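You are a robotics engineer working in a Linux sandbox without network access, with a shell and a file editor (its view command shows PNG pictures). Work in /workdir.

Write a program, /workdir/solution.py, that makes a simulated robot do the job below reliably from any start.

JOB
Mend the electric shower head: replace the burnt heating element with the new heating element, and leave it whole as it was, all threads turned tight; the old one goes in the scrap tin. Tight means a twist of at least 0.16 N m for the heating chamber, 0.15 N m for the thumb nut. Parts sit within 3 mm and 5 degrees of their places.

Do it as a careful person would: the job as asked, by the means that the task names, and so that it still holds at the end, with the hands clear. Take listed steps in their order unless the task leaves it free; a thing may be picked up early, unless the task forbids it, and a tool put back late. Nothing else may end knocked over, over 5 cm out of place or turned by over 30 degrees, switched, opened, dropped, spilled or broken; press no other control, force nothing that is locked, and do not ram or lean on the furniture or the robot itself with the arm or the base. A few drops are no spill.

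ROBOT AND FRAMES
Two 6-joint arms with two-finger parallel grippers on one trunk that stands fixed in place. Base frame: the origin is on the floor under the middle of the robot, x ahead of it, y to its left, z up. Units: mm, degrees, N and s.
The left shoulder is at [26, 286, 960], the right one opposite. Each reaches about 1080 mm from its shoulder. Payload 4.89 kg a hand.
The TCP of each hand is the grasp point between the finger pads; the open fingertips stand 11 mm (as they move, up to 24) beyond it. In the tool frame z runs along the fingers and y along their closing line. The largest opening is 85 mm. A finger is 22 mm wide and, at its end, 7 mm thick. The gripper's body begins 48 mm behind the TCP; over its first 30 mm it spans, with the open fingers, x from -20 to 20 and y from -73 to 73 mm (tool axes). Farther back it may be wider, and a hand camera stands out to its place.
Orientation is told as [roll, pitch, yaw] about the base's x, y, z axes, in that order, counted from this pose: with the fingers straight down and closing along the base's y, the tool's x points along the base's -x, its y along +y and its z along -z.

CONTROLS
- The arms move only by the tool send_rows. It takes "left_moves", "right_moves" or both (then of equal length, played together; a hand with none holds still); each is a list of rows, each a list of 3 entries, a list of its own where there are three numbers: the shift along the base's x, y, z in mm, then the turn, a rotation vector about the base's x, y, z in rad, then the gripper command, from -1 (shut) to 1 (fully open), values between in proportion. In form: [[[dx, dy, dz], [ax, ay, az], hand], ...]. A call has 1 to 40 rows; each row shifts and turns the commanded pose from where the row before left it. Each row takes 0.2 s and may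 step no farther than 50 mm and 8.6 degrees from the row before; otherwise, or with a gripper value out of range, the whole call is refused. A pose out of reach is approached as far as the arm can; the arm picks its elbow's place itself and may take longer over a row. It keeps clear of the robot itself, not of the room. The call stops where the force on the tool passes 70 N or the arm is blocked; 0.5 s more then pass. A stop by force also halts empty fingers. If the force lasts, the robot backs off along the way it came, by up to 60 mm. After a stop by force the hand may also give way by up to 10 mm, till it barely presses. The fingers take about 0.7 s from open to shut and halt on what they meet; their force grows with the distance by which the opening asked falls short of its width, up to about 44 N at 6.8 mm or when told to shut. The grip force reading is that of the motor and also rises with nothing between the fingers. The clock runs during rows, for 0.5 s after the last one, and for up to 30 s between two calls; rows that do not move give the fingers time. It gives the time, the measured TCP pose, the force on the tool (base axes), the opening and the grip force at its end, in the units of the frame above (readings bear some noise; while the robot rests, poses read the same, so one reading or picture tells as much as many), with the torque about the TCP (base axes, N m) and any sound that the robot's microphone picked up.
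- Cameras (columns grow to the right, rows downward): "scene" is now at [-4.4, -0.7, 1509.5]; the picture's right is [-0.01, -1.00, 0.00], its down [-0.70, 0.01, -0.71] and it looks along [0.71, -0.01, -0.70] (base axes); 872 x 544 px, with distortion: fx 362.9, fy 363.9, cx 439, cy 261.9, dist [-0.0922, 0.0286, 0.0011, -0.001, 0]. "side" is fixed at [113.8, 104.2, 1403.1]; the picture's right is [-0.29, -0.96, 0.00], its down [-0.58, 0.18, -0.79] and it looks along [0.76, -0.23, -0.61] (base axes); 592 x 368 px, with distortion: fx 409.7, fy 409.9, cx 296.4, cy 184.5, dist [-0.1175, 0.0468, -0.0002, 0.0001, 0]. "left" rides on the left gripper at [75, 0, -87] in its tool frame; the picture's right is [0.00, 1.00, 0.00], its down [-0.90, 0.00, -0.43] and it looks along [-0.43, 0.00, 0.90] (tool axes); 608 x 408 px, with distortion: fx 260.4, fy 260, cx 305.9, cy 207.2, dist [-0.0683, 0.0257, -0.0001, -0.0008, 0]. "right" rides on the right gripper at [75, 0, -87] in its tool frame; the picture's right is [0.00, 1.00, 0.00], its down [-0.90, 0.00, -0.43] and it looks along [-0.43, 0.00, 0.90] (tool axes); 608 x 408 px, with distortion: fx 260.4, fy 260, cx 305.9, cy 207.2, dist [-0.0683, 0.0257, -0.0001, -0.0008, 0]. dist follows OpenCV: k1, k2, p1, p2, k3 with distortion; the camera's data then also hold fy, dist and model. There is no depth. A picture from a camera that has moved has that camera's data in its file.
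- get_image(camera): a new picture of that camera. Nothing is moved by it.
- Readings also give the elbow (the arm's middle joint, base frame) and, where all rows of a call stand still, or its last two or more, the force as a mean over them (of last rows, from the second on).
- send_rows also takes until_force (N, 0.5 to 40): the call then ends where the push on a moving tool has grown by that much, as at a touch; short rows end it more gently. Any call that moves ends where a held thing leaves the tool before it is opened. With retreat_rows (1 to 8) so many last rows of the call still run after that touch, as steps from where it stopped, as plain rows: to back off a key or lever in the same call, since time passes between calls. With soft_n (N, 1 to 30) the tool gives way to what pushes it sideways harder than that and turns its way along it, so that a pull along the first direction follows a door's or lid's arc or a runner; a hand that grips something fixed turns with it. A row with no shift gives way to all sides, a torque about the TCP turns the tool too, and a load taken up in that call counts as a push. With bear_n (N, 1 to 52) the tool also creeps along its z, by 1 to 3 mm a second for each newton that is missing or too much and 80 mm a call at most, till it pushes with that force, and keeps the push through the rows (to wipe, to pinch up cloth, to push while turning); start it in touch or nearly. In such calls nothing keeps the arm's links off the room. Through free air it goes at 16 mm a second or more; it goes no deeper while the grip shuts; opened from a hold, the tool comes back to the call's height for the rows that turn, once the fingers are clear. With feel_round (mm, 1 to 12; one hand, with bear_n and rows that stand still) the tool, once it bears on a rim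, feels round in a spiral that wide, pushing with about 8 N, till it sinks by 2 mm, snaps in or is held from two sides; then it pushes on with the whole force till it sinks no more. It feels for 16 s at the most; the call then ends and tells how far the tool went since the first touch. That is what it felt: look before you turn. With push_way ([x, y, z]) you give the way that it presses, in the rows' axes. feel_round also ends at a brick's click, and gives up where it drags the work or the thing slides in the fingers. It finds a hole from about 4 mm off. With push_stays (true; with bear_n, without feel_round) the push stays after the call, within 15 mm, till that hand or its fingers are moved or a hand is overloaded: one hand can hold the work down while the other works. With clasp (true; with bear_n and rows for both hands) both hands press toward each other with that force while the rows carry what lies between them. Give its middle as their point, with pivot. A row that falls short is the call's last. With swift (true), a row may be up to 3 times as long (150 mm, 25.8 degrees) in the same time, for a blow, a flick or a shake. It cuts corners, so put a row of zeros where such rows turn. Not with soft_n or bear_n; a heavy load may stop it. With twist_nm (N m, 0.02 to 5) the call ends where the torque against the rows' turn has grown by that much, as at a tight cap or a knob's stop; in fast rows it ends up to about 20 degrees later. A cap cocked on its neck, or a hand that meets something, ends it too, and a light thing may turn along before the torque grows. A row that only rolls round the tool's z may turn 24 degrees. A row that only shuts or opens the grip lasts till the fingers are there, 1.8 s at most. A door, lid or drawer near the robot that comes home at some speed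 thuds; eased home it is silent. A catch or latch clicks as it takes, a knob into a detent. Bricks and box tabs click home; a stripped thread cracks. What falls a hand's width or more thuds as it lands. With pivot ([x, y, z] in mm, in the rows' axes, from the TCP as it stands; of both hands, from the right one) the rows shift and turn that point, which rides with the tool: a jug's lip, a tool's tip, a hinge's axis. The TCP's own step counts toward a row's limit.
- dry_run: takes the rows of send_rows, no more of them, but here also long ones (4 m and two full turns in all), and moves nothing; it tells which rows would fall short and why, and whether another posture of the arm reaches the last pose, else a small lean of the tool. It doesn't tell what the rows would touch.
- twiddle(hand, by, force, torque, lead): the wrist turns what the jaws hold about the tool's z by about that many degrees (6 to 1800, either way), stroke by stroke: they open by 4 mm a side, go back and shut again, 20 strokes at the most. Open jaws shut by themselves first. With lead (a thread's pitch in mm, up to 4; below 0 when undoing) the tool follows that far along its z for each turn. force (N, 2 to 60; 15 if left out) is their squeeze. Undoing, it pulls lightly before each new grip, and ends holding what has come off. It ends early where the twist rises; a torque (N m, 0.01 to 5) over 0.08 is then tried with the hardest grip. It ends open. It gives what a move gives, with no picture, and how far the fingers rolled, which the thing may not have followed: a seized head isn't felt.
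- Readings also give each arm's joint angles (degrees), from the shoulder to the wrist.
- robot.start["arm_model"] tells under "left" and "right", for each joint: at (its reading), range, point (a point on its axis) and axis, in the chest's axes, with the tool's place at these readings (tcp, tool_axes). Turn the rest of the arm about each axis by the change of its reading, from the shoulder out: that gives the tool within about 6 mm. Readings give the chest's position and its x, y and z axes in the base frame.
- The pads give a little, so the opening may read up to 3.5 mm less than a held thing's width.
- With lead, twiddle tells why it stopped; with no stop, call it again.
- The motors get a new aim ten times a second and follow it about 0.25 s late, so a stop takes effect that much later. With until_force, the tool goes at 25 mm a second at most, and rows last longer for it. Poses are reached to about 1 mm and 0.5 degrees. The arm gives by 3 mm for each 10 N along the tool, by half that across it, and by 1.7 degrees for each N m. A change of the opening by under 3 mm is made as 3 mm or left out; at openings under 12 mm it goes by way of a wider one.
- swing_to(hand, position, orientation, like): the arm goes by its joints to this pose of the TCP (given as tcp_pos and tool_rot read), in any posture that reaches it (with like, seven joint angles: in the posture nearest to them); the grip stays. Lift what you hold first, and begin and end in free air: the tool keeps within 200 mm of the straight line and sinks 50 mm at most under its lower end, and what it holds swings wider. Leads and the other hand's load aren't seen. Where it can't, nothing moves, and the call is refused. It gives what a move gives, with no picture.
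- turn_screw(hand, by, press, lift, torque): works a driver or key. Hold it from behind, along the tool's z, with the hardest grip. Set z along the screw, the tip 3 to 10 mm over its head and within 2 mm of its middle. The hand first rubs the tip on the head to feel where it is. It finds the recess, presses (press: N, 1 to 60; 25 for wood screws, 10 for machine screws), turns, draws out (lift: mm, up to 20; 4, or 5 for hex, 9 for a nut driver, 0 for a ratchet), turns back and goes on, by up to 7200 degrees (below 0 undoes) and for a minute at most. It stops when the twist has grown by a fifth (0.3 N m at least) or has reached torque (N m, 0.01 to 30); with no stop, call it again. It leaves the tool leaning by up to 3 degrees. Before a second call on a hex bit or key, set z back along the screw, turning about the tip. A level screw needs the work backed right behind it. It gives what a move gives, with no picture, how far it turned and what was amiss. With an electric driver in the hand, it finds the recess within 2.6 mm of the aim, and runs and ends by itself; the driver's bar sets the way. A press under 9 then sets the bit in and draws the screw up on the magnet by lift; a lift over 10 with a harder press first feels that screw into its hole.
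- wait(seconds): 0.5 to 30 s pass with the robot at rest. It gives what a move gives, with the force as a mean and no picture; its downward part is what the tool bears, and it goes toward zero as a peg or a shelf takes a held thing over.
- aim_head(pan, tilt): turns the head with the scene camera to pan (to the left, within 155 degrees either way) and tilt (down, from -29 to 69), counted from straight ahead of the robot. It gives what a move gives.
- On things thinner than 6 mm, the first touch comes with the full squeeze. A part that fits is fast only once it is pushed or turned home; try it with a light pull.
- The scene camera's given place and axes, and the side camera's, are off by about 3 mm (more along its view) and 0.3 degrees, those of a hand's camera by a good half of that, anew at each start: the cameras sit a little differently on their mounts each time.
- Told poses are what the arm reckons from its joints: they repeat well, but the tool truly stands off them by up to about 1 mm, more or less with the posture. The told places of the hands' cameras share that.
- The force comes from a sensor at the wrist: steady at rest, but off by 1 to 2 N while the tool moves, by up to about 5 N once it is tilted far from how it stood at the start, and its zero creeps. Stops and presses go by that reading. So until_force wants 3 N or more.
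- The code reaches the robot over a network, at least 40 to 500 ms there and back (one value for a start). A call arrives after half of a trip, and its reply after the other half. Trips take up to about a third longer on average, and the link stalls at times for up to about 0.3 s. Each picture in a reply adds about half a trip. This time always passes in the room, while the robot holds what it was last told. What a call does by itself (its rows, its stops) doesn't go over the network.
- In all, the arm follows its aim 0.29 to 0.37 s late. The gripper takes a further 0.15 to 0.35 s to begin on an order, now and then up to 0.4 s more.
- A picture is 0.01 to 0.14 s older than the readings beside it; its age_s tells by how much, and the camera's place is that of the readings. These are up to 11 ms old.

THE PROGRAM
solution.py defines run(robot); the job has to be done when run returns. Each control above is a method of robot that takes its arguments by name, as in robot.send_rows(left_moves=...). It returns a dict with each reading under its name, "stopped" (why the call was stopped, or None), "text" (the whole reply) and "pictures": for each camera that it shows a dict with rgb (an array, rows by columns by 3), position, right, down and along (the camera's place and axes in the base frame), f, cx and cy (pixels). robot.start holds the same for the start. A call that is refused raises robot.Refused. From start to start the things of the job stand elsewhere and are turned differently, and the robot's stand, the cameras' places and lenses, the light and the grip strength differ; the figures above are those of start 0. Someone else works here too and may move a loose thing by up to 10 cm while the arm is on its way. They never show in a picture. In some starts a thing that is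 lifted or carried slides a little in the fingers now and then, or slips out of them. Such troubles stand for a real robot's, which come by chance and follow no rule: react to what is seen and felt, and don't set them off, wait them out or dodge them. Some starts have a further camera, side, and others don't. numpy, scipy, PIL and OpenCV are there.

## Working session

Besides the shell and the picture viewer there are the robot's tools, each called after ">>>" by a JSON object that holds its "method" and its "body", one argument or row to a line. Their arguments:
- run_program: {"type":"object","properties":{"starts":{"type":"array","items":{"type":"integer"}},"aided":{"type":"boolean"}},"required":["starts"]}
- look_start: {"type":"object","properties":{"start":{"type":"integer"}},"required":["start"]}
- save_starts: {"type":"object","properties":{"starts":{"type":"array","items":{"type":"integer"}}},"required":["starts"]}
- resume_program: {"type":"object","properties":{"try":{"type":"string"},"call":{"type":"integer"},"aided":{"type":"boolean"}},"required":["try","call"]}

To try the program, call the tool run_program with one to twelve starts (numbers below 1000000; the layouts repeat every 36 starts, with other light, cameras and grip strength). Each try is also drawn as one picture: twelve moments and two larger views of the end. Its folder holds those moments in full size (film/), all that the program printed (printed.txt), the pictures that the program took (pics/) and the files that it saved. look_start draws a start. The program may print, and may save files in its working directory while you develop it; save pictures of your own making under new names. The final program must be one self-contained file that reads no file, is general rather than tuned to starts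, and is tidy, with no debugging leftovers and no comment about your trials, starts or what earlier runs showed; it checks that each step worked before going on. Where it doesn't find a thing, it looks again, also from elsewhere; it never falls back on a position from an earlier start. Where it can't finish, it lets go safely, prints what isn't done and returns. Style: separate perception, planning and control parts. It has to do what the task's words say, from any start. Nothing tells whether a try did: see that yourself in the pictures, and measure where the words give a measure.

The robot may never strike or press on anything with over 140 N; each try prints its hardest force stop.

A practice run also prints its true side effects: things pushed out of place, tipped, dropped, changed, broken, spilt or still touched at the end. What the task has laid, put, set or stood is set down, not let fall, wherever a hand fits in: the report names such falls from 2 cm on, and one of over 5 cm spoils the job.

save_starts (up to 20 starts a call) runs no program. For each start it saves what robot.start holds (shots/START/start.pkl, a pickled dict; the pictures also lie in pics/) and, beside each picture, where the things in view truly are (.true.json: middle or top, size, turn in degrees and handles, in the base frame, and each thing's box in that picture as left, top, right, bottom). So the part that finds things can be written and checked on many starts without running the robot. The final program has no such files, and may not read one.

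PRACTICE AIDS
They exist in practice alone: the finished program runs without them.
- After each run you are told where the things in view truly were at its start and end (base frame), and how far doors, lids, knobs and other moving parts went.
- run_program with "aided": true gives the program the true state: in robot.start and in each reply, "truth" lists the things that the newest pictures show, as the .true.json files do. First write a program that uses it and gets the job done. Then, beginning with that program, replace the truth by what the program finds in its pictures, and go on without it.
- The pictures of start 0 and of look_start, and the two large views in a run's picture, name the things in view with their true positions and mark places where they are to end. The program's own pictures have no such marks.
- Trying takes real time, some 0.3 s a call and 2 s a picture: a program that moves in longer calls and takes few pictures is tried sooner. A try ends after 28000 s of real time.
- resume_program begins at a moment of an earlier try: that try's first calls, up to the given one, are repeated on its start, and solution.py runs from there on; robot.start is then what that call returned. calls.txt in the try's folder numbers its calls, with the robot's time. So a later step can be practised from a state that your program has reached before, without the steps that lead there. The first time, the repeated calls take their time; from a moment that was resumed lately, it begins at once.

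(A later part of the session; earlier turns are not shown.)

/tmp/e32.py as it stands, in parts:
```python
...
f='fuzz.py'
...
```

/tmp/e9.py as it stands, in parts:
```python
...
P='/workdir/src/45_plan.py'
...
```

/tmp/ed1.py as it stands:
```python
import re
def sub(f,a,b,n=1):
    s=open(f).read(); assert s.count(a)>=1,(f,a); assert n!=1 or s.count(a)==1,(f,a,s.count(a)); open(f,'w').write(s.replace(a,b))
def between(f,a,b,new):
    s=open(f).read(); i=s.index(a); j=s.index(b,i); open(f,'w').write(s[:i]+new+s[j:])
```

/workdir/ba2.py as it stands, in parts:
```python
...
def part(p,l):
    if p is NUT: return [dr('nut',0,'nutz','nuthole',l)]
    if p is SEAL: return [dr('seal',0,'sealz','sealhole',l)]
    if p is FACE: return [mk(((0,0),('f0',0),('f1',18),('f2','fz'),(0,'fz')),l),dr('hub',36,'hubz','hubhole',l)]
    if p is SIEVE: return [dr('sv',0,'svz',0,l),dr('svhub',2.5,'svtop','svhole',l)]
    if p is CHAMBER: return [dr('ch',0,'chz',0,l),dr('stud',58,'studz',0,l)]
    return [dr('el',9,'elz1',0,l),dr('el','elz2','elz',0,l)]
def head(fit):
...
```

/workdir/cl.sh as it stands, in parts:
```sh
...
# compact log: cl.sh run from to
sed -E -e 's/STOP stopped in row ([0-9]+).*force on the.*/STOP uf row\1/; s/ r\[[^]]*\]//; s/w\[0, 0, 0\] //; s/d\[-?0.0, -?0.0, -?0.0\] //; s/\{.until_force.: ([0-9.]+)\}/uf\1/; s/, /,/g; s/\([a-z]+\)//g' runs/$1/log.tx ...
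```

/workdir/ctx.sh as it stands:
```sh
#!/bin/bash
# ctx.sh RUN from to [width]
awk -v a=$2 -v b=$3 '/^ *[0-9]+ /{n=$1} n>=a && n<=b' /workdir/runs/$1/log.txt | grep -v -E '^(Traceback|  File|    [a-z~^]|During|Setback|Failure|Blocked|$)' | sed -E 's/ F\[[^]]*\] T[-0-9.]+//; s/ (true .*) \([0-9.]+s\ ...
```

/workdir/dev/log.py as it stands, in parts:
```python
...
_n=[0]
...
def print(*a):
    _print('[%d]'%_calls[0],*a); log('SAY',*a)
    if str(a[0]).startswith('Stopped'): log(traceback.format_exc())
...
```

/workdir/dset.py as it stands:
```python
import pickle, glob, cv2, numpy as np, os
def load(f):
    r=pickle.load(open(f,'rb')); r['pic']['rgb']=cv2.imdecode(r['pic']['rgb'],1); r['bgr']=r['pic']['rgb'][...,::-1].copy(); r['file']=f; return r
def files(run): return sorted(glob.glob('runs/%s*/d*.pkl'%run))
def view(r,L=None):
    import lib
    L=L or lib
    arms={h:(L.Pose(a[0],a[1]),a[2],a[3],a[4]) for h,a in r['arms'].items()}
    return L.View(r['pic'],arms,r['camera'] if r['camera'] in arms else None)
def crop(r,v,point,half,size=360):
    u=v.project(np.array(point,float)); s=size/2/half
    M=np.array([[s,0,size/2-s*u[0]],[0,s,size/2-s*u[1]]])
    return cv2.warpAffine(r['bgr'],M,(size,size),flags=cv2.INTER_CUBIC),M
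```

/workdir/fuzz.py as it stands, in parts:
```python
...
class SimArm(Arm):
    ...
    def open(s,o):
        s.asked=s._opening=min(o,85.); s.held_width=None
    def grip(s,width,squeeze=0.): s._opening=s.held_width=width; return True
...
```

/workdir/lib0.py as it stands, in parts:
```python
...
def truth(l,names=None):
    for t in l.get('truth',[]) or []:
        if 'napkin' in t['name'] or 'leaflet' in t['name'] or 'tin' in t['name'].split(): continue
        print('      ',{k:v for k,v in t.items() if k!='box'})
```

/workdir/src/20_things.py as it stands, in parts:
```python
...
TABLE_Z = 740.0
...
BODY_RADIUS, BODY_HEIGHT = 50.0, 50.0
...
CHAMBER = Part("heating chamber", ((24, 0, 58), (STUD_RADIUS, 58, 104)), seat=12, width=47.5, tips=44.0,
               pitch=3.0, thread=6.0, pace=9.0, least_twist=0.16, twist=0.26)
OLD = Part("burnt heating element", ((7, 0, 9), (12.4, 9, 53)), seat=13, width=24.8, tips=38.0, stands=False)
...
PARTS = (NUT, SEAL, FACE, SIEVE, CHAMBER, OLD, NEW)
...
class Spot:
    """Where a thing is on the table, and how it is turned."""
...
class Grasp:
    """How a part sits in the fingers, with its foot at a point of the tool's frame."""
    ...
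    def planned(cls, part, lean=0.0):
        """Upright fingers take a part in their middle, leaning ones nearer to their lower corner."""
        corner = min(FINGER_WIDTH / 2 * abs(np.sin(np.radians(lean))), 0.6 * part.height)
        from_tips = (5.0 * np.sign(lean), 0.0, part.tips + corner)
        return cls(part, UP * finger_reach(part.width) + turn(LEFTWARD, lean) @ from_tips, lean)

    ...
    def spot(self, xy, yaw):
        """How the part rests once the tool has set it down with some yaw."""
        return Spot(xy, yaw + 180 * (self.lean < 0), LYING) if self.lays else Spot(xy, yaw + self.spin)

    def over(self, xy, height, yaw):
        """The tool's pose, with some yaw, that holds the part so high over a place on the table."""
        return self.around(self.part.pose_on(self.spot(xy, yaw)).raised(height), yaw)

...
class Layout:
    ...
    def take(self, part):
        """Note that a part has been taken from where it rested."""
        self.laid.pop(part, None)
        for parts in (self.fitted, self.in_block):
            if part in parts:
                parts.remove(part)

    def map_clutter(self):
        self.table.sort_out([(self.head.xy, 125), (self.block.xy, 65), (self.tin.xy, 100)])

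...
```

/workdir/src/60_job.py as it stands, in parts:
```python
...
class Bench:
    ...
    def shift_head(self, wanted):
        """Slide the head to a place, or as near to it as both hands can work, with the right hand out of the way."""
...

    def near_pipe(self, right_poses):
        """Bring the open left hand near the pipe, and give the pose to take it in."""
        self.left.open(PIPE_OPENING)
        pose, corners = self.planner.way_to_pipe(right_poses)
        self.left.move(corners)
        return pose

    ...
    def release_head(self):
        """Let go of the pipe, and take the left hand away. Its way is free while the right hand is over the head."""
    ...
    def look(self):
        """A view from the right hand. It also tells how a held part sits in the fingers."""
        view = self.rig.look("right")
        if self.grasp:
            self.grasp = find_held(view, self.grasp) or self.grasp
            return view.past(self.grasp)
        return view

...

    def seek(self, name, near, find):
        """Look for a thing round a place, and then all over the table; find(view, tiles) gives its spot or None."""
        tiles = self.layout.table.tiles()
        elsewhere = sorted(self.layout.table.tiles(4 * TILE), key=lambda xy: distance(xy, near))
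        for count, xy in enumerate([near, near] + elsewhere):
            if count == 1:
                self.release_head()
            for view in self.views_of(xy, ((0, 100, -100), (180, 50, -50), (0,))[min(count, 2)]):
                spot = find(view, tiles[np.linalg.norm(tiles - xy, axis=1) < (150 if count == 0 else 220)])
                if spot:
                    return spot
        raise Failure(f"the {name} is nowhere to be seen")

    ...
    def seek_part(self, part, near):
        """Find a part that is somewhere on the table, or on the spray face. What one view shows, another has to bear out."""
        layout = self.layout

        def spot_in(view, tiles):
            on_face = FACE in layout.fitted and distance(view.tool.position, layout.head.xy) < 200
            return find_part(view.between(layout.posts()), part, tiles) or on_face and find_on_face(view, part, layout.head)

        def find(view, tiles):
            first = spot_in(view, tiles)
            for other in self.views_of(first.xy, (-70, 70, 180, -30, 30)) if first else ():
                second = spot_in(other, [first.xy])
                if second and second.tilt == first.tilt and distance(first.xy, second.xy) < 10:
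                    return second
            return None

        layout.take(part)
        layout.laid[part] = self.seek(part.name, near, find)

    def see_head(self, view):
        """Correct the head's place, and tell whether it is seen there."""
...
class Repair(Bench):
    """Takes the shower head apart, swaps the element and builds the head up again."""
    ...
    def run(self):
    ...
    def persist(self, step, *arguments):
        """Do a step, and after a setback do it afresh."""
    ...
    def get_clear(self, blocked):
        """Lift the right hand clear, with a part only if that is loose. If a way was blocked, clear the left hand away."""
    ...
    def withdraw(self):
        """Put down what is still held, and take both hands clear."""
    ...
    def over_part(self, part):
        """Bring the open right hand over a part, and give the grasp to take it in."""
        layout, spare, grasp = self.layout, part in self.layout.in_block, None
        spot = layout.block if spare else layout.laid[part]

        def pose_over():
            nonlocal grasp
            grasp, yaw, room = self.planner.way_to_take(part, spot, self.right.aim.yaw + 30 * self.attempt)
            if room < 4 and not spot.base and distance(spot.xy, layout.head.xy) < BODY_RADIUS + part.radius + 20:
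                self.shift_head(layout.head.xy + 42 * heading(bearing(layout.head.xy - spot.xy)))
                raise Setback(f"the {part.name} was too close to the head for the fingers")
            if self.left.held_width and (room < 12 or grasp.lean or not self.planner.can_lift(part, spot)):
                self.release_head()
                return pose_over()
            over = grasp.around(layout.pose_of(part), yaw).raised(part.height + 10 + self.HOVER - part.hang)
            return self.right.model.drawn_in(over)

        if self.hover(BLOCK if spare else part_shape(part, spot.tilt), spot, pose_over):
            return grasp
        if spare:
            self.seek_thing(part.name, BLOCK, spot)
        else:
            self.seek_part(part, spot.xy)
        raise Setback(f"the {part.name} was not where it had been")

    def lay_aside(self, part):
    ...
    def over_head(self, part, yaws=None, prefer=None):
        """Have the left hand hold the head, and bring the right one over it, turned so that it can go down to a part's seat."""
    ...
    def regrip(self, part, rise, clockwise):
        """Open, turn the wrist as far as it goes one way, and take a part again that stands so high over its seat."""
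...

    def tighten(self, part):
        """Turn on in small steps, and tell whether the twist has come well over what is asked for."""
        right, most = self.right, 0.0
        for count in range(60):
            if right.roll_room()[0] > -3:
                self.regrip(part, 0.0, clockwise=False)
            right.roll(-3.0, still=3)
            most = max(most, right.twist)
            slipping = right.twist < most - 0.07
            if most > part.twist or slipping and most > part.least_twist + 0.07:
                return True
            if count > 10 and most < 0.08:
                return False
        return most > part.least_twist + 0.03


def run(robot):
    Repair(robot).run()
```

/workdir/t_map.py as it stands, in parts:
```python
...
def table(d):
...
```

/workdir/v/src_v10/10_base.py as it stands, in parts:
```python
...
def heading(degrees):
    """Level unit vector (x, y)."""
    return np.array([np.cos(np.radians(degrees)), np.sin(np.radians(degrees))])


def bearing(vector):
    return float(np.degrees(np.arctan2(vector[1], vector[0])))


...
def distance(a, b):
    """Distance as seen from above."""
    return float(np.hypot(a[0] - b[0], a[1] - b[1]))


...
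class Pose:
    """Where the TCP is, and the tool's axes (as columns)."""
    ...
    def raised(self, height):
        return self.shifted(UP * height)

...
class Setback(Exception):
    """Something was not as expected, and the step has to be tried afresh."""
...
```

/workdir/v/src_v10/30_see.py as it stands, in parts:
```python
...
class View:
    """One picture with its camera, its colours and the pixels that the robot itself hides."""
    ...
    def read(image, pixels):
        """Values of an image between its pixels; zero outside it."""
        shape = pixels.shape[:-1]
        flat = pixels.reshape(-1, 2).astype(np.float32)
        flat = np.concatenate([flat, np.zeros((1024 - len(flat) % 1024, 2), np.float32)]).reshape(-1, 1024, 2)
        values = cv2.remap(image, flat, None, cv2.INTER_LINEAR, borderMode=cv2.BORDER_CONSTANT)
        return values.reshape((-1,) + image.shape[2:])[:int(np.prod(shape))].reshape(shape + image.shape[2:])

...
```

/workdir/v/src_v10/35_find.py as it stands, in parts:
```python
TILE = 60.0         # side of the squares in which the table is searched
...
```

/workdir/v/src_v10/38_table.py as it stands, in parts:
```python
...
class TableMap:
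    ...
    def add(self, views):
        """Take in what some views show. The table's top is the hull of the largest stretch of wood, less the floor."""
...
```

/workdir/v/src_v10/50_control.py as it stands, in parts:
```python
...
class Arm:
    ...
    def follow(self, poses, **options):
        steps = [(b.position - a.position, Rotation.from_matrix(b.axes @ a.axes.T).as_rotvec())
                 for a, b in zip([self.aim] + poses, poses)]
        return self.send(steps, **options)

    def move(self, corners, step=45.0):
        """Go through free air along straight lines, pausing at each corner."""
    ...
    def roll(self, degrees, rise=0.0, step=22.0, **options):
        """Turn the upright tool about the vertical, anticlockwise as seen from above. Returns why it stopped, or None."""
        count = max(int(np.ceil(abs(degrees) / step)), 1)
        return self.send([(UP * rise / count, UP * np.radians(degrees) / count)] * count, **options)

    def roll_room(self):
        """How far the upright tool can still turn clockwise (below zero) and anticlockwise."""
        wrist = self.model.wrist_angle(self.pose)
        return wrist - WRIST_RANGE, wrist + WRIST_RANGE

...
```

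```bash
cd /workdir && python3 - <<'EOF'
import sys; sys.path.insert(0,'/tmp')
from ed1 import *
between('src/60_job.py',"    def tighten(self, part):","\n\ndef run(robot):",'''    def tighten(self, part):
        """Turn on in small steps, and tell whether the twist has come well over what is asked for."""
        right, twists, most = self.right, [0.0, 0.0], 0.0
        for count in range(60):
            if right.roll_room()[0] > -3:
                self.regrip(part, 0.0, clockwise=False)
            right.roll(-3.0, still=3)
            twists.append(right.twist)
            most = max(most, np.median(twists[-3:]))    # a single reading may be a spike
            if most > part.twist or count > 10 and most < 0.08:
                break
        return most > part.least_twist + 0.04
''')
sub('src/20_things.py',"least_twist=0.16, twist=0.26","least_twist=0.16, twist=0.24")
EOF
tail -8 src/60_job.py; cat /tmp/fzg.out | grep -v -E '^warn.*(carried|drew) [0-9]+ mm -?[0-9]+ deg$' | tail -n +22; ps aux | grep fuzz | head -3
```

```text
            most = max(most, np.median(twists[-3:]))    # a single reading may be a spike
            if most > part.twist or count > 10 and most < 0.08:
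                break
        return most > part.least_twist + 0.04


def run(robot):
    Repair(robot).run()
agent    19453  0.0  0.0   4320  2668 ?        S    07:21   0:00 grep fuzz
```

```bash
cd /workdir && for f in $(grep -l 'left the tool' runs/*/log.txt); do grep -q 'FAKE [0-9]* {' $f && fk=fake || fk=; grep -h 'left the tool' $f | sed -E 's/ F\[[^]]*\] T[-0-9.]+//; s/STOP stopped in//; s/\(right hand\).*//' | cut -c1-150 | sed "s#^#${f:5:12} $fk #"; done; grep -h -B1 'has slipped out' runs/*/log.txt | grep -v -E 'left the tool|SAY|^--' | cut -c1-160
```

```text
016_start13/   99  216.8 bring(face)/lay_aside(face) R n13 d[108.0, -132.0, -116.0] w[0, 0, 0] g0  -> p[877.8, -265.8, 818.7] r[-0.3, 0.2, -47.2] F[-0.1, -0.2, 0.7]
022_start19/ fake 234 549 chamber:put_on/over_head/_go2 R n19 d[131.3,95.6,65.1] w[0,0,102] g0 > p[692.4,-155.7,906.6] y86 w18.5  row 5 
022_start4/l fake 158 338 chamber:take_off/rise R n4 d[0.0,0.0,46.4] g0 > p[815.3,-224.2,888.2] y170 w29.6  row 4 
025_start316  105 250 face:lay_aside R n14 d[48.0,-204.0,-112.0] g0 > p[872.5,-326.3,821.1] y-47 w0.0  row 14 
025_start317  270 577 disc:put_on/over_head R n10 d[132.5,72.8,116.8] g0 > p[637.7,-88.3,903.3] y134 w0.0  row 5 
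026_start421  121 284 disc:lay_aside R n13 d[-179.5,-59.7,-112.0] w[0,0,-45] g0 > p[666.0,-125.8,791.5] y-148 w0.0  row 13 
026_start421  134 314 disc:lay_aside R n22 d[249.9,-264.4,4.1] g0 > p[668.5,-125.1,873.4] y31 w0.0  row 4 
026_start421  252 562 chamber:put_on/over_head R n29 d[252.6,24.1,65.5] w[0,0,158] g0 > p[593.8,-90.8,945.0] y24 w22.6  row 5 
027_start442 fake 366 800 ring:g/g/put_on/over_head/_go2 R n11 d[119.7,71.0,115.9] w[0,0,-47] g18 > p[640.2,-156.0,898.4] y-44 w17.6  row 6 
029_start460 fake 284 591 face:pick_up R n3 d[0.0,0.0,16.0] g0 > p[873.9,-325.0,818.3] y126 w0.0  row 3 
029_start464 fake 340 710 nut:g/g/put_on/over_head/_go2 R n11 d[-12.0,166.0,115.6] w[0,0,21] g0 > p[729.9,-229.0,897.6] y-92 w0.0  row 6 
029_start467 fake 301 591 face:g/g/put_on/over_head/_go2 R n11 d[-96.8,157.6,116.0] w[0,0,-1] g0 > p[836.4,-348.1,934.8] y50 w0.0 HEARD thud  row 7 
029_start467 fake 417 814 nut:_lay4/g/g/_lay2/lay_aside/_go2 R n23 d[-254.7,59.4,-2.2] w[-72,-63,24] g0 > p[604.6,-66.7,781.9] y152 w0.0  row 23 
029_start467 fake 658 1433 nut:_lay4/g/g/_lay2/lay_aside/_go2 R n23 d[-375.5,106.2,-3.3] w[85,30,0] g0 > p[919.5,-256.3,907.9] y-70 w0.0 HEARD thud  row 6 
030_start461 fake 81 190 nut:_lay4/g/g/_lay2/lay_aside/_go2 R n13 d[47.8,-95.9,-112.0] w[0,0,-45] g0 > p[810.6,-97.7,899.4] y148 w0.0 HEARD thud  row 8 
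030_start520  102 222 face:take_off/rise R n6 d[0.0,0.0,69.6] g0 > p[605.1,-519.1,922.2] y7 w0.0  row 6 
030_start522  283 616 face:g/g/put_on/over_head/_go2 R n10 d[-143.6,23.8,116.2] w[0,0,-1] g0 > p[923.7,-239.4,935.0] y123 w0.0  row 5 
030_start522  299 654 face:_lay4/g/g/_lay2/lay_aside/_go2 R n26 d[-408.2,174.8,4.2] g0 > p[527.8,-57.7,947.2] y-28 w0.0 HEARD thud  row 22 
033_start444 fake 96 252 ring:_lay4/g/g/_lay2/lay_aside/_go2 R n5 d[0.0,0.0,-112.0] g18 > p[750.3,-203.4,819.7] y176 w17.2 HEARD thud  row 4 
033_start475 fake 261 525 get_clear/_push/release_head/go_left L n14 d[-207.0,501.3,36.4] w[53,96,24] g0 > p[607.1,48.5,1053.1] y-0 w0.0  row 4 (left hand): the held th
034_start609  279 536 face:put_on/over_head R n12 d[-97.7,192.7,115.5] g0 > p[873.0,-240.0,933.8] y130 w0.0 HEARD thud  row 7 
034_start611  284 662 face:put_on/over_head R n11 d[-96.1,156.7,115.7] w[0,0,-1] g0 > p[858.8,-388.3,825.5] y50 w0.0  row 1 
038_start740  323 714 disc:put_on/over_head R n14 d[147.7,-238.1,115.7] w[0,0,-71] g0 > p[803.8,36.8,901.8] y-30 w0.0 HEARD thud  row 9 
```

```bash
cd /workdir && grep -E 'take_off/rise|PIC.*take_off' runs/034_start602/log.txt | cut -c1-140; cat > dev/zone.py <<'EOF'

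# ---------------- dev: drop a part near the head, again and again ----------------
def run(robot):
    sys.path.insert(0,'/workdir'); import ds
    plan=eval(open('/workdir/dev/zone_plan.txt').read()); base='/workdir/runs/'+plan['try']
    start=dict(ds.start(int(plan['try'].rsplit('start')[-1])%36)[0]); start.update(robot.start)
    class R:
        Refused=robot.Refused
        def __getattr__(s,n): return start if n=='start' else getattr(robot,n)
    job=Repair(R()); L=job.layout; P={p.name:p for p in PARTS}; right=job.right
    def load(n):
        r=pickle.load(open(base+'/d%03d.pkl'%n,'rb')); r['pic']['rgb']=cv2.imdecode(r['pic']['rgb'],1); return r
    rs=[load(n) for n in range(1,plan['pic']+1)]; r=rs[-1]
    L.table.add([View(q['pic'],{h:(Pose(a[0],a[1]),*a[2:]) for h,a in q['arms'].items()},q['camera'] if q['camera'] in q['arms'] else None) for q in rs if 'survey' in q['where'] or q['where']==''])
    L.head,L.block,L.tin=Spot(*r['head']),Spot(*r['block']),Spot(*r['tin']); L.map_clutter(); job.rig.mount=r['mount']
    L.fitted=[P[n] for n in r['fitted']]; L.laid={P[n]:Spot(x) for n,x in r['laid'].items()}
    job.left.held_width=21.0; job.left.asked=0.0
    part=P[plan['part']]; L.take(part); job.grasp=Grasp.planned(part); right.held_width=part.width; right.asked=part.squeeze
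    if plan.get('quick'):
        _seek=job.seek; L.table.tiles=lambda side=TILE,f=L.table.tiles: f(side) if side==TILE else np.zeros((0,2))
    for off,way in plan['drops']:
        job.planner.tried_places=[]
        def drop(part):
            job.over_head(part)
            p=job.grasp.over(L.head.xy+off*heading(L.head.yaw+way),L.head_top+16,right.aim.yaw); right.move([p])
            right.held_width=None; right.asked=part.width+10; right.follow([p.raised(5),p.raised(10),p.raised(15)]); right.grip(0); right.held_width=None
        job.persist(job.bring,part,drop); job.get_clear(False); v=job.look(); t=v.truth.get(part.name)
        c=t and np.array(t['centre']); print('DROP',off,way,'d%03d'%_n[0],t and ('r %.0f z %.0f tilt %s'%(distance(c,L.head.xy),c[2]-TABLE_Z,t.get('tilt'))))
        try: job.persist(job.bring,part,job.lay_aside)
        except Failure as e: print('FAILED',e); break
    job.withdraw()
EOF
python3 - <<'EOF'
import sys; sys.path.insert(0,'/tmp')
from ed1 import *
EOF
```

```text
 24 PIC d014 right nut:take_off/over_head/hold_head
 28 PIC d015 right nut:take_off/over_head
78 191 nut:take_off/rise R n1 d[0.0,0.0,1.7] g0 > p[816.8,-66.0,900.5] y-178 F[-0.5,-0.6,-1.2] T0.00 w25.6
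 88 PIC d018 right ring:take_off/over_head
92 219 ring:take_off/rise R n2 d[0.0,0.0,21.8] g18 > p[816.3,-66.0,897.4] y-118 F[-0.1,-0.5,-0.7] T0.00 w22.7
102 PIC d021 right face:take_off/over_head
106 244 face:take_off/rise R n6 d[0.0,0.0,69.7] g0 > p[816.1,-65.6,933.5] y-74 F[0.0,-0.8,-1.9] T-0.01 w28.5
115 PIC d024 right disc:take_off/over_head
119 267 disc:take_off/rise R n5 d[0.0,0.0,50.5] g0 > p[816.5,-67.0,902.7] y-74 F[-0.3,-1.1,-1.7] T0.00 w21.8
128 PIC d027 right chamber:take_off/over_head
158 350 chamber:take_off/rise R n4 d[0.0,0.0,45.5] g0 > p[816.5,-66.6,886.9] y-178 F[0.6,0.3,-0.9] T0.01 w48.0
167 PIC d030 right burnt:take_off/over_head
171 373 burnt:take_off/rise R n4 d[0.0,0.0,40.6] g0 > p[815.7,-65.9,867.9] y167 F[0.0,0.0,-0.9] T0.01 w25.0
```

```bash
cd /workdir && cp -r src v/src_v11 && python3 - <<'EOF'
import sys; sys.path.insert(0,'/tmp')
from ed1 import *
sub('src/60_job.py','''    def seek(self, name, near, find):
        """Look for a thing round a place, and then all over the table; find(view, tiles) gives its spot or None."""''','''    def seek(self, name, near, find, uncover=None):
        """Look for a thing round a place, again with the left hand away, and then all over the table.

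        find(view, tiles) gives its spot or None. uncover(), if given, takes the left hand away and does more besides."""''')
sub('src/60_job.py','''            if count == 1:
                self.release_head()
''','''            if count == 1:
                (uncover or self.release_head)()
''')
sub('src/60_job.py','''        layout.take(part)
        layout.laid[part] = self.seek(part.name, near, find)
''','''        layout.take(part)
        may_lean_on_head = distance(near, layout.head.xy) < BODY_RADIUS + part.radius + 40
        layout.laid[part] = self.seek(part.name, near, find, partial(self.shift_head_from, near) if may_lean_on_head else None)
''')
sub('src/60_job.py','''    def near_pipe(self, right_poses):''','''    def shift_head_from(self, xy):
        head = self.layout.head
        self.shift_head(head.xy + 42 * heading(bearing(head.xy - xy)))

    def near_pipe(self, right_poses):''')
sub('src/60_job.py',"self.shift_head(layout.head.xy + 42 * heading(bearing(layout.head.xy - spot.xy)))","self.shift_head_from(spot.xy)")
EOF
echo "{'try':'034_start602','pic':21,'part':'spray face','quick':1,'drops':[(105,180),(92,150),(80,210),(68,180),(56,140),(44,220),(32,180),(20,150),(10,200)]}" > dev/zone_plan.txt; ./mk.sh log zone
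```

```text
2252 solution.py
```

>>> {"method": "resume_program", "body": {
  "try": "034_start602",
  "call": 106,
  "aided": true
}}

```text
start 602: the program ran to its end; ended at 354 s after 65 calls; force stops 0; side effects: none; picture: runs/039_start602/film.png
truly, at the start (base frame, mm): shower body middle [802.0, -57.0, 765.0], turned -32.0 degrees; spray face middle [816.0, -66.0, 814.0], turned -32.0 degrees; new heating element middle [613.0, 113.0, 775.0], turned -62.0 degrees; thumb nut middle [816.0, -66.0, 853.0], turned -32.0 degrees; scrap tin top [998.0, -216.0, 744.0], turned -31.0 degrees; spares block middle [613.0, 113.0, 750.0], turned -62.0 degrees
truly, at the end (base frame, mm): shower body middle [802.0, -58.0, 765.0], turned -32.0 degrees; sieve disc middle [816.0, -66.0, 817.0], turned -32.0 degrees; spray face middle [908.0, -124.0, 774.0], turned -38.0 degrees; seal ring middle [769.0, -163.0, 744.0], turned 12.0 degrees; new heating element middle [613.0, 113.0, 775.0], turned -62.0 degrees; heating chamber middle [816.0, -66.0, 804.0], turned -32.0 degrees; thumb nut middle [720.0, -114.0, 747.0], turned 180.0 degrees; scrap tin top [998.0, -216.0, 744.0], turned -31.0 degrees; leaflet middle [974.0, 123.0, 873.0], turned -46.0 degrees; scrap tin middle [998.0, -216.0, 756.0], turned -31.0 degrees; woven napkin middle [570.0, 460.0, 768.0], its own corners [[625.0, 475.0, 765.0], [527.0, 453.0, 740.0], [583.0, 377.0, 740.0], [668.0, 491.0, 740.0]], 23% lying open; spares block middle [613.0, 113.0, 750.0], turned -62.0 degrees
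[7] DROP 105 180 d002 r 108 z 34 tilt 13
[22] Setback: the spray face was not where it had been.
[28] Setback: the spray face was not where it had been.
[34] Setback: the spray face was not where it had been.
[40] Setback: the spray face was not where it had been.
[46] Setback: the spray face was not where it had been.
[52] Setback: the spray face was not where it had been.
[58] Setback: the spray face was not where it had been.
[65] Setback: the spray face was not where it had been.
[65] FAILED the spray face was not where it had been
```

```bash
cd /workdir && ./ctx.sh 039_start602 7 30 170 | grep -E 'PIC|=|SAY'; cat t_crop.py; python3 t_crop.py 4 130 'spray face' 039_start602/d002 039_start602/d003 039_start602/d005 039_start602/d006
```

```text
  7 PIC d002 right face: | NOW spray face [908.0,-124.0,774.0] tilt 13 yaw -38.0
SAY DROP 105 180 d002 r 108 z 34 tilt 13
 10 PIC d003 right face:locate/seek_part/seek
    = find_part Spot(915.6,-123.8,-0.1) true spray face [908.0,-124.0] -38.0
 12 PIC d004 right face:locate/seek_part/seek/find
    = find_part Spot(916.6,-130.2,-0.0) true spray face [908.0,-124.0] -38.0
 18 PIC d005 right face:pick_up/over_part/hover
    = find_near None (0.0s)
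 20 PIC d006 right face:pick_up/over_part/seek_part/seek
    = find_part Spot(914.5,-124.3,1.0) true spray face [908.0,-124.0] -38.0
 22 PIC d007 right face:pick_up/over_part/seek_part/seek/find
    = find_part Spot(916.6,-130.0,0.0) true spray face [908.0,-124.0] -38.0
SAY Setback: the spray face was not where it had been.
 24 PIC d008 right face:pick_up/over_part/hover
    = find_near None (0.1s)
 26 PIC d009 right face:pick_up/over_part/seek_part/seek
    = find_part Spot(915.5,-123.2,-2.1) true spray face [908.0,-124.0] -38.0
 28 PIC d010 right face:pick_up/over_part/seek_part/seek/find
    = find_part Spot(916.7,-130.2,0.0) true spray face [908.0,-124.0] -38.0
SAY Setback: the spray face was not where it had been.
 30 PIC d011 right face:pick_up/over_part/hover
    = find_near None (0.1s)
import dset,sys,cv2,numpy as np
# t_crop.py cols half name run/dNNN...
cols,half,name=int(sys.argv[1]),int(sys.argv[2]),sys.argv[3]; ims=[]
for f in sys.argv[4:]:
    r=dset.load('runs/%s.pkl'%f); t=[t for n,t in r['truth'].items() if name in n]
    if not t: continue
    v=dset.view(r); im,M=dset.crop(r,v,t[0]['centre'],half,320); cv2.putText(im,'%s t%s'%(f[4:],t[0].get('tilt')),(3,14),0,.5,(255,0,0),1); ims.append(im)
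while len(ims)%cols: ims.append(ims[0]*0)
cv2.imwrite('v/a.png',np.vstack([np.hstack(ims[i:i+cols]) for i in range(0,len(ims),cols)]))
```

View /workdir/v/a.png

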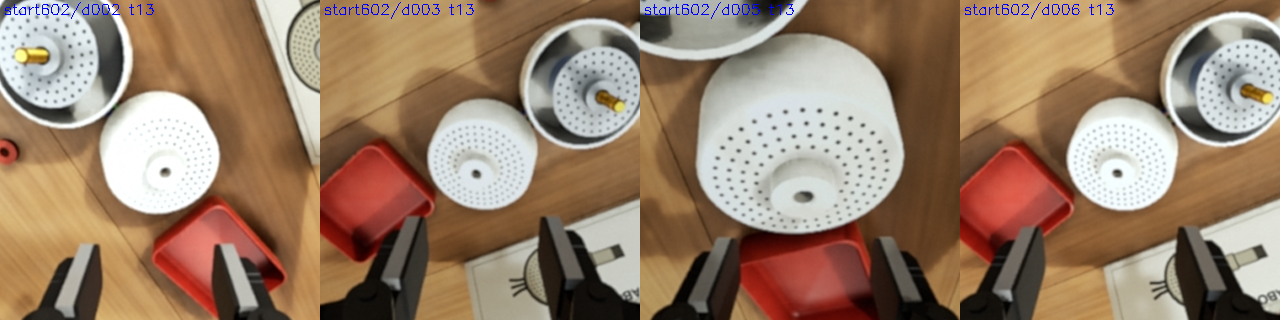

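```bash
cd /workdir && cp v/src_v11/60_job.py src/ && python3 - <<'EOF'
import sys; sys.path.insert(0,'/tmp')
from ed1 import *
f='src/60_job.py'
sub(f,'''    def seek(self, name, near, find):
        """Look for a thing round a place, and then all over the table; find(view, tiles) gives its spot or None."""''','''    def seek(self, name, near, find, uncover=lambda: None):
        """Look for a thing round a place, again once that is uncovered, and then all over the table.

        find(view, tiles) gives its spot or None."""''')
sub(f,'''            if count == 1:
                self.release_head()
''','''            if count == 1:
                uncover()
                self.release_head()
''')
sub(f,"self.seek(part.name, near, find)","self.seek(part.name, near, find, partial(self.shift_head_from, part, near))")
sub(f,'''    def near_pipe(self, right_poses):''','''    def shift_head_from(self, part, xy):
        """Slide the head away if a part at some place may lean on it or be hemmed in by it, and tell whether that was so."""
        head = self.layout.head
        close = distance(xy, head.xy) < BODY_RADIUS + part.radius + 30
        if close:
            self.shift_head(head.xy + 45 * heading(bearing(head.xy - xy)))
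        return close

    def near_pipe(self, right_poses):''')
sub(f,'''            if room < 4 and not spot.base and distance(spot.xy, layout.head.xy) < BODY_RADIUS + part.radius + 20:
                self.shift_head(layout.head.xy + 42 * heading(bearing(layout.head.xy - spot.xy)))
''','''            if room < 4 and not spot.base and self.shift_head_from(part, spot.xy):
''')
sub(f,'''        else:
            self.seek_part(part, spot.xy)
        raise Setback(f"the {part.name} was not where it had been")''','''        else:
            if self.attempt:
                self.shift_head_from(part, spot.xy)
            self.seek_part(part, spot.xy)
        raise Setback(f"the {part.name} was not where it had been")''')
EOF
./mk.sh log zone
```

```text
2257 solution.py
```

>>> {"method": "resume_program", "body": {
  "try": "034_start602",
  "call": 106,
  "aided": true
}}

```text
start 602: the program ran to its end; ended at 603 s after 174 calls; force stops 0; side effects: none; picture: runs/040_start602/film.png
truly, at the start (base frame, mm): shower body middle [802.0, -57.0, 765.0], turned -32.0 degrees; spray face middle [816.0, -66.0, 814.0], turned -32.0 degrees; new heating element middle [613.0, 113.0, 775.0], turned -62.0 degrees; thumb nut middle [816.0, -66.0, 853.0], turned -32.0 degrees; scrap tin top [998.0, -216.0, 744.0], turned -31.0 degrees; spares block middle [613.0, 113.0, 750.0], turned -62.0 degrees
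truly, at the end (base frame, mm): shower body middle [709.0, 3.0, 765.0], turned -33.0 degrees; sieve disc middle [722.0, -6.0, 817.0], turned -31.0 degrees; spray face middle [800.0, 11.0, 788.0], turned -56.0 degrees; seal ring middle [769.0, -163.0, 744.0], turned 12.0 degrees; new heating element middle [613.0, 113.0, 775.0], turned -62.0 degrees; heating chamber middle [723.0, -6.0, 804.0], turned -33.0 degrees; thumb nut middle [720.0, -114.0, 747.0], turned 180.0 degrees; scrap tin top [998.0, -216.0, 744.0], turned -31.0 degrees; leaflet middle [974.0, 123.0, 873.0], turned -46.0 degrees; spares block middle [613.0, 113.0, 750.0], turned -62.0 degrees; woven napkin middle [570.0, 460.0, 768.0], its own corners [[625.0, 475.0, 765.0], [527.0, 453.0, 740.0], [583.0, 377.0, 740.0], [668.0, 491.0, 740.0]], 23% lying open; scrap tin middle [998.0, -216.0, 756.0], turned -31.0 degrees
[3] Setback: the right hand was stopped on its way.
solution.py:1292: RuntimeWarning: All-NaN slice encountered
  return np.nanmin(gaps_to_balls(centres, radii, *self.right.balls())) > 20
[19] DROP 105 180 d004 r 106 z 34 tilt 13
[35] Setback: the spray face was not where it had been.
[50] Setback: the spray face was not where it had been.
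[93] DROP 92 150 d022 r 77 z 49 tilt 38
[119] Setback: the spray face was not where it had been.
[133] Setback: the spray face was not where it had been.
[162] DROP 80 210 d041 r 64 z 54 tilt 55
[174] FAILED the spray face is nowhere to be seen
```

```bash
cd /workdir && ls && wc -l src/*.py && cat /tmp/fzg.out | tail -30 && cat mk.sh fz.sh sm.sh
```

```text
__pycache__
ba.py
ba2.py
cam.py
cl.sh
ctx.sh
dev
ds.py
dset.py
fuzz.py
fz.sh
lib.py
lib0.py
lib1.py
mk.sh
mont.py
pics
runs
shots
slides.py
sm.sh
solution.py
src
start0
t_a.py
t_b.py
t_c.py
t_col.py
t_crop.py
t_cs.py
t_d.py
t_e.py
t_f.py
t_far.py
t_fh.py
t_fh2.py
t_fh3.py
t_fp.py
t_fp2.py
t_fp3.py
t_fp4.py
t_fpn.py
t_fps.py
t_fpv.py
t_g.py
t_h.py
t_held.py
t_held2.py
t_held3.py
t_ho.py
t_hold.py
t_hp.py
t_hp2.py
t_i.py
t_j.py
t_k.py
t_kin.py
t_lay.py
t_lean.py
t_lost.py
t_ly.py
t_ly2.py
t_map.py
t_mask.py
t_mem.py
t_miss.py
t_mm.py
t_mm2.py
t_mv.py
t_nw.py
t_or.py
t_over.py
t_plan.py
t_reach.py
t_rel.py
t_ring.py
t_ring2.py
t_ring3.py
t_rp.py
t_seat.py
t_seat2.py
t_sl.py
t_so.py
t_sv.py
t_tight.py
t_tp.py
t_v.py
t_v2.py
t_wd.py
t_wedge.py
t_wedge2.py
v
   134 src/10_base.py
   237 src/20_things.py
   175 src/30_see.py
   142 src/33_shape.py
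   212 src/35_find.py
    75 src/38_table.py
   114 src/40_kin.py
   250 src/45_plan.py
   191 src/50_control.py
   608 src/60_job.py
  2138 total
warn 2086 L34 -90 [  23. -778.] [ 501. -169.] -71 10s 1105 carried 1 mm 24 deg | moved spray face [ 452. -527.]>[ 488. -608.]
warn 2102 L24 -45 [-127. -728.] [ 538. -230.] 33 9s 1031 moved head [ 823. -118.]>[890. -49.] | drew 30 mm 0 deg
warn 2105 L27 -90 [  23. -728.] [ 514. -315.] 61 13s 1371 moved seal ring [ 412. -599.]>[ 345. -531.] | drew 30 mm 0 deg | slip: lean 15     | slip: lean 15     
warn 2109 L31 -45 [-177. -678.] [ 561. -190.] -70 7s 1122 carried 1 mm 14 deg | moved seal ring [ 783. -250.]>[ 716. -224.]
warn 2112 L0 -45 [ -78. -728.] [ 635. -174.] 24 10s 1221 carried 14 mm -0 deg | moved block [591. 106.]>[616.  22.]
warn 2120 L8 -45 [ -78. -728.] [ 553. -203.] -69 23s 1107 carried 15 mm 11 deg | moved seal ring [696. -50.]>[ 641. -125.]
warn 2130 L18 -45 [-177. -678.] [ 648. -224.] -16 6s 1018 moved head [ 905. -263.]>[ 955. -211.] | drew 34 mm -0 deg
warn 2136 L1 -45 [ -78. -728.] [ 618. -213.] -47 19s 949 moved head [ 857. -128.]>[870. -49.] | carried 31 mm 12 deg
warn 2141 L24 -45 [-127. -728.] [ 555. -244.] 35 10s 978 moved head [ 825. -140.]>[ 920. -135.] | drew 22 mm 0 deg
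warn 2142 L25 -45 [ -78. -728.] [ 463. -199.] -60 7s 1135 carried 0 mm 11 deg | moved tin [1011. -229.]>[1080. -201.]
warn 2147 L30 -45 [ -78. -728.] [ 501. -220.] -72 7s 1117 carried 14 mm -1 deg | moved heating chamber [ 695. -182.]>[ 639. -212.]
      3 FAIL     132 ok        15 warn 
FAIL 2205 L31 -45 [-177. -678.] [ 597. -194.] 24 2s 454 slip thumb nut [ 961. -189.] lying 90 | drew 42 mm 0 deg | right has no free way. @get_clear/rise | right has no free way. @get_clear/release_head/go_left | Stopped: right has no free way. @get_
warn 2222 L14 -45 [-127. -778.] [ 591. -224.] -14 7s 1136 carried 15 mm 0 deg | slip burnt heating element [ 802. -159.] lying 90
FAIL 2228 L20 -45 [ -77. -779.] [ 496. -244.] -40 3s 634 slip heating chamber [907. -13.] lying 90 | STOP right out of reach @chamber:pick_up/close_on | the fingers met something over the heating chamber. @chamber:pick_up/close_on | STOP right out of
warn 2230 L34 -90 [  23. -778.] [ 591. -278.] -67 9s 1073 carried 1 mm 24 deg | slip sieve disc [ 626. -550.] lying 0
warn 2236 L23 -45 [-127. -728.] [ 467. -188.] -53 8s 1186 carried 1 mm 12 deg | slip heating chamber [ 663. -154.] lying 0
warn 2237 L24 -45 [-127. -728.] [ 620. -271.] -77 9s 1365 carried 15 mm 1 deg | slip thumb nut [ 761. -139.] lying 90 | slip: lean 120    | slip: lean -60    
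warn 2244 L14 -45 [-127. -778.] [ 498. -214.] -65 7s 1191 carried 0 mm 13 deg | slip sieve disc [706. -49.] lying 0
warn 2254 L32 -45 [ -78. -728.] [ 652. -170.] -17 9s 1361 drew 30 mm 0 deg | slip seal ring [ 770. -113.] lying 90 | slip: lean -60   
warn 2257 L1 -45 [ -78. -728.] [ 599. -255.] -76 7s 1321 carried 15 mm 0 deg | drew 15 mm -0 deg
warn 2273 L17 -45 [ -78. -728.] [ 617. -174.] -51 8s 1183 carried 0 mm 12 deg | slip burnt heating element [ 967. -150.] lying 90
warn 2287 L26 -45 [ -78. -728.] [ 659. -176.] 66 33s 1252 drew 16 mm 0 deg | slip sieve disc [939. -49.] lying 0
warn 2288 L27 -90 [  23. -728.] [ 651. -168.] -14 8s 1100 carried 42 mm 0 deg | slip sieve disc [ 610. -544.] lying 0
FAIL 2295 L25 -45 [ -78. -728.] [ 634. -216.] 6 2s 421 slip thumb nut [ 947. -108.] lying 90 | right has no free way. @nut:pick_up/over_part/hover/pose_over/release_head/go_left | right has no free way. @get_clear/release_head/go_left | Stopped: righ
warn 2308 L4 -45 [-177. -678.] [ 653. -223.] -46 8s 1355 slip spray face [ 764. -211.] lying 0 | drew 15 mm 0 deg
warn 2324 L20 -45 [ -77. -779.] [ 590. -177.] 31 6s 1128 drew 34 mm 0 deg | slip burnt heating element [ 943. -160.] lying 90
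warn 2337 L28 -45 [ -78. -728.] [ 650. -174.] 66 21s 1325 carried 14 mm 0 deg | slip thumb nut [ 940. -304.] lying 90 | slip: lean 120    | slip: lean -60    
warn 2340 L14 -45 [-127. -778.] [ 645. -248.] 61 15s 1159 carried 14 mm -1 deg | slip spray face [779.  -3.] lying 0
warn 2342 L24 -45 [-127. -728.] [ 562. -304.] 39 15s 1356 slip thumb nut [ 737. -133.] lying 90 | drew 42 mm -12 deg | slip: lean 120     | slip: lean -60     
#!/bin/bash
# mk.sh [dev files...]
cd /workdir; cat src/*.py > solution.py; for f in "$@"; do cat dev/$f.py >> solution.py; done; python3 -m py_compile solution.py && wc -l solution.py
#!/bin/bash
# fz.sh from to jitter trouble [name]
cd /workdir; export OMP_NUM_THREADS=1 OPENBLAS_NUM_THREADS=1; m=$(( ($1+$2)/2 )); n=${5:-f}
python3 fuzz.py $1 $m $3 $4 > /tmp/${n}a.txt 2>&1 & python3 fuzz.py $m $2 $3 $4 > /tmp/${n}b.txt 2>&1; wait
cat /tmp/${n}a.txt /tmp/${n}b.txt > /tmp/$n.txt; cut -c1-4 /tmp/$n.txt | sort | uniq -c | tr '\n' ' '; echo; grep -v '^ok' /tmp/$n.txt | sed -E 's/Not done[^@]*//; s/Setback: //g; s/the (right|left) hand/\1/g; s#/g/#/#g; s#/g\b##g' | cut -c1-${W:-300}
#!/bin/bash
# sm.sh RUN: one summary per try
cd /workdir; for r in runs/$1_start*; do echo "== ${r#runs/} $(tail -1 $r/calls.txt|cut -d' ' -f1,2) seated: $(grep '= find_seated' $r/log.txt | awk '{print $3}' | tr '\n' ' ')tin: $(grep '= lies_in' $r/log.txt | awk '{print substr($3,1,1)}' | tr -d '\n') None: $(grep -o '= find_[a-z]* None' $r/log.txt | cut -c8-11 | tr '\n' ',') wind $(grep -c wind_in $r/log.txt) pecks $(grep 'lower_into_place R' $r/log.txt | grep -c 'unti=4') $(grep 'tighten R' $r/log.txt | awk '{for(i=1;i<=NF;i++) if($i ~ /^T-?[0-9]/) t=$i; split($3,a,":"); last[a[1]]=t; n[a[1]]++} END{for(k in last) printf "%s %s n%d; ",k,last[k],n[k]}') $(grep -o 'HEARD.*'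 $r/log.txt | cut -c7-30 | tr -d ' '| tr '\n' ',') $(grep -c SAY $r/log.txt)say $(grep -c STOP $r/log.txt)stop"; done
```

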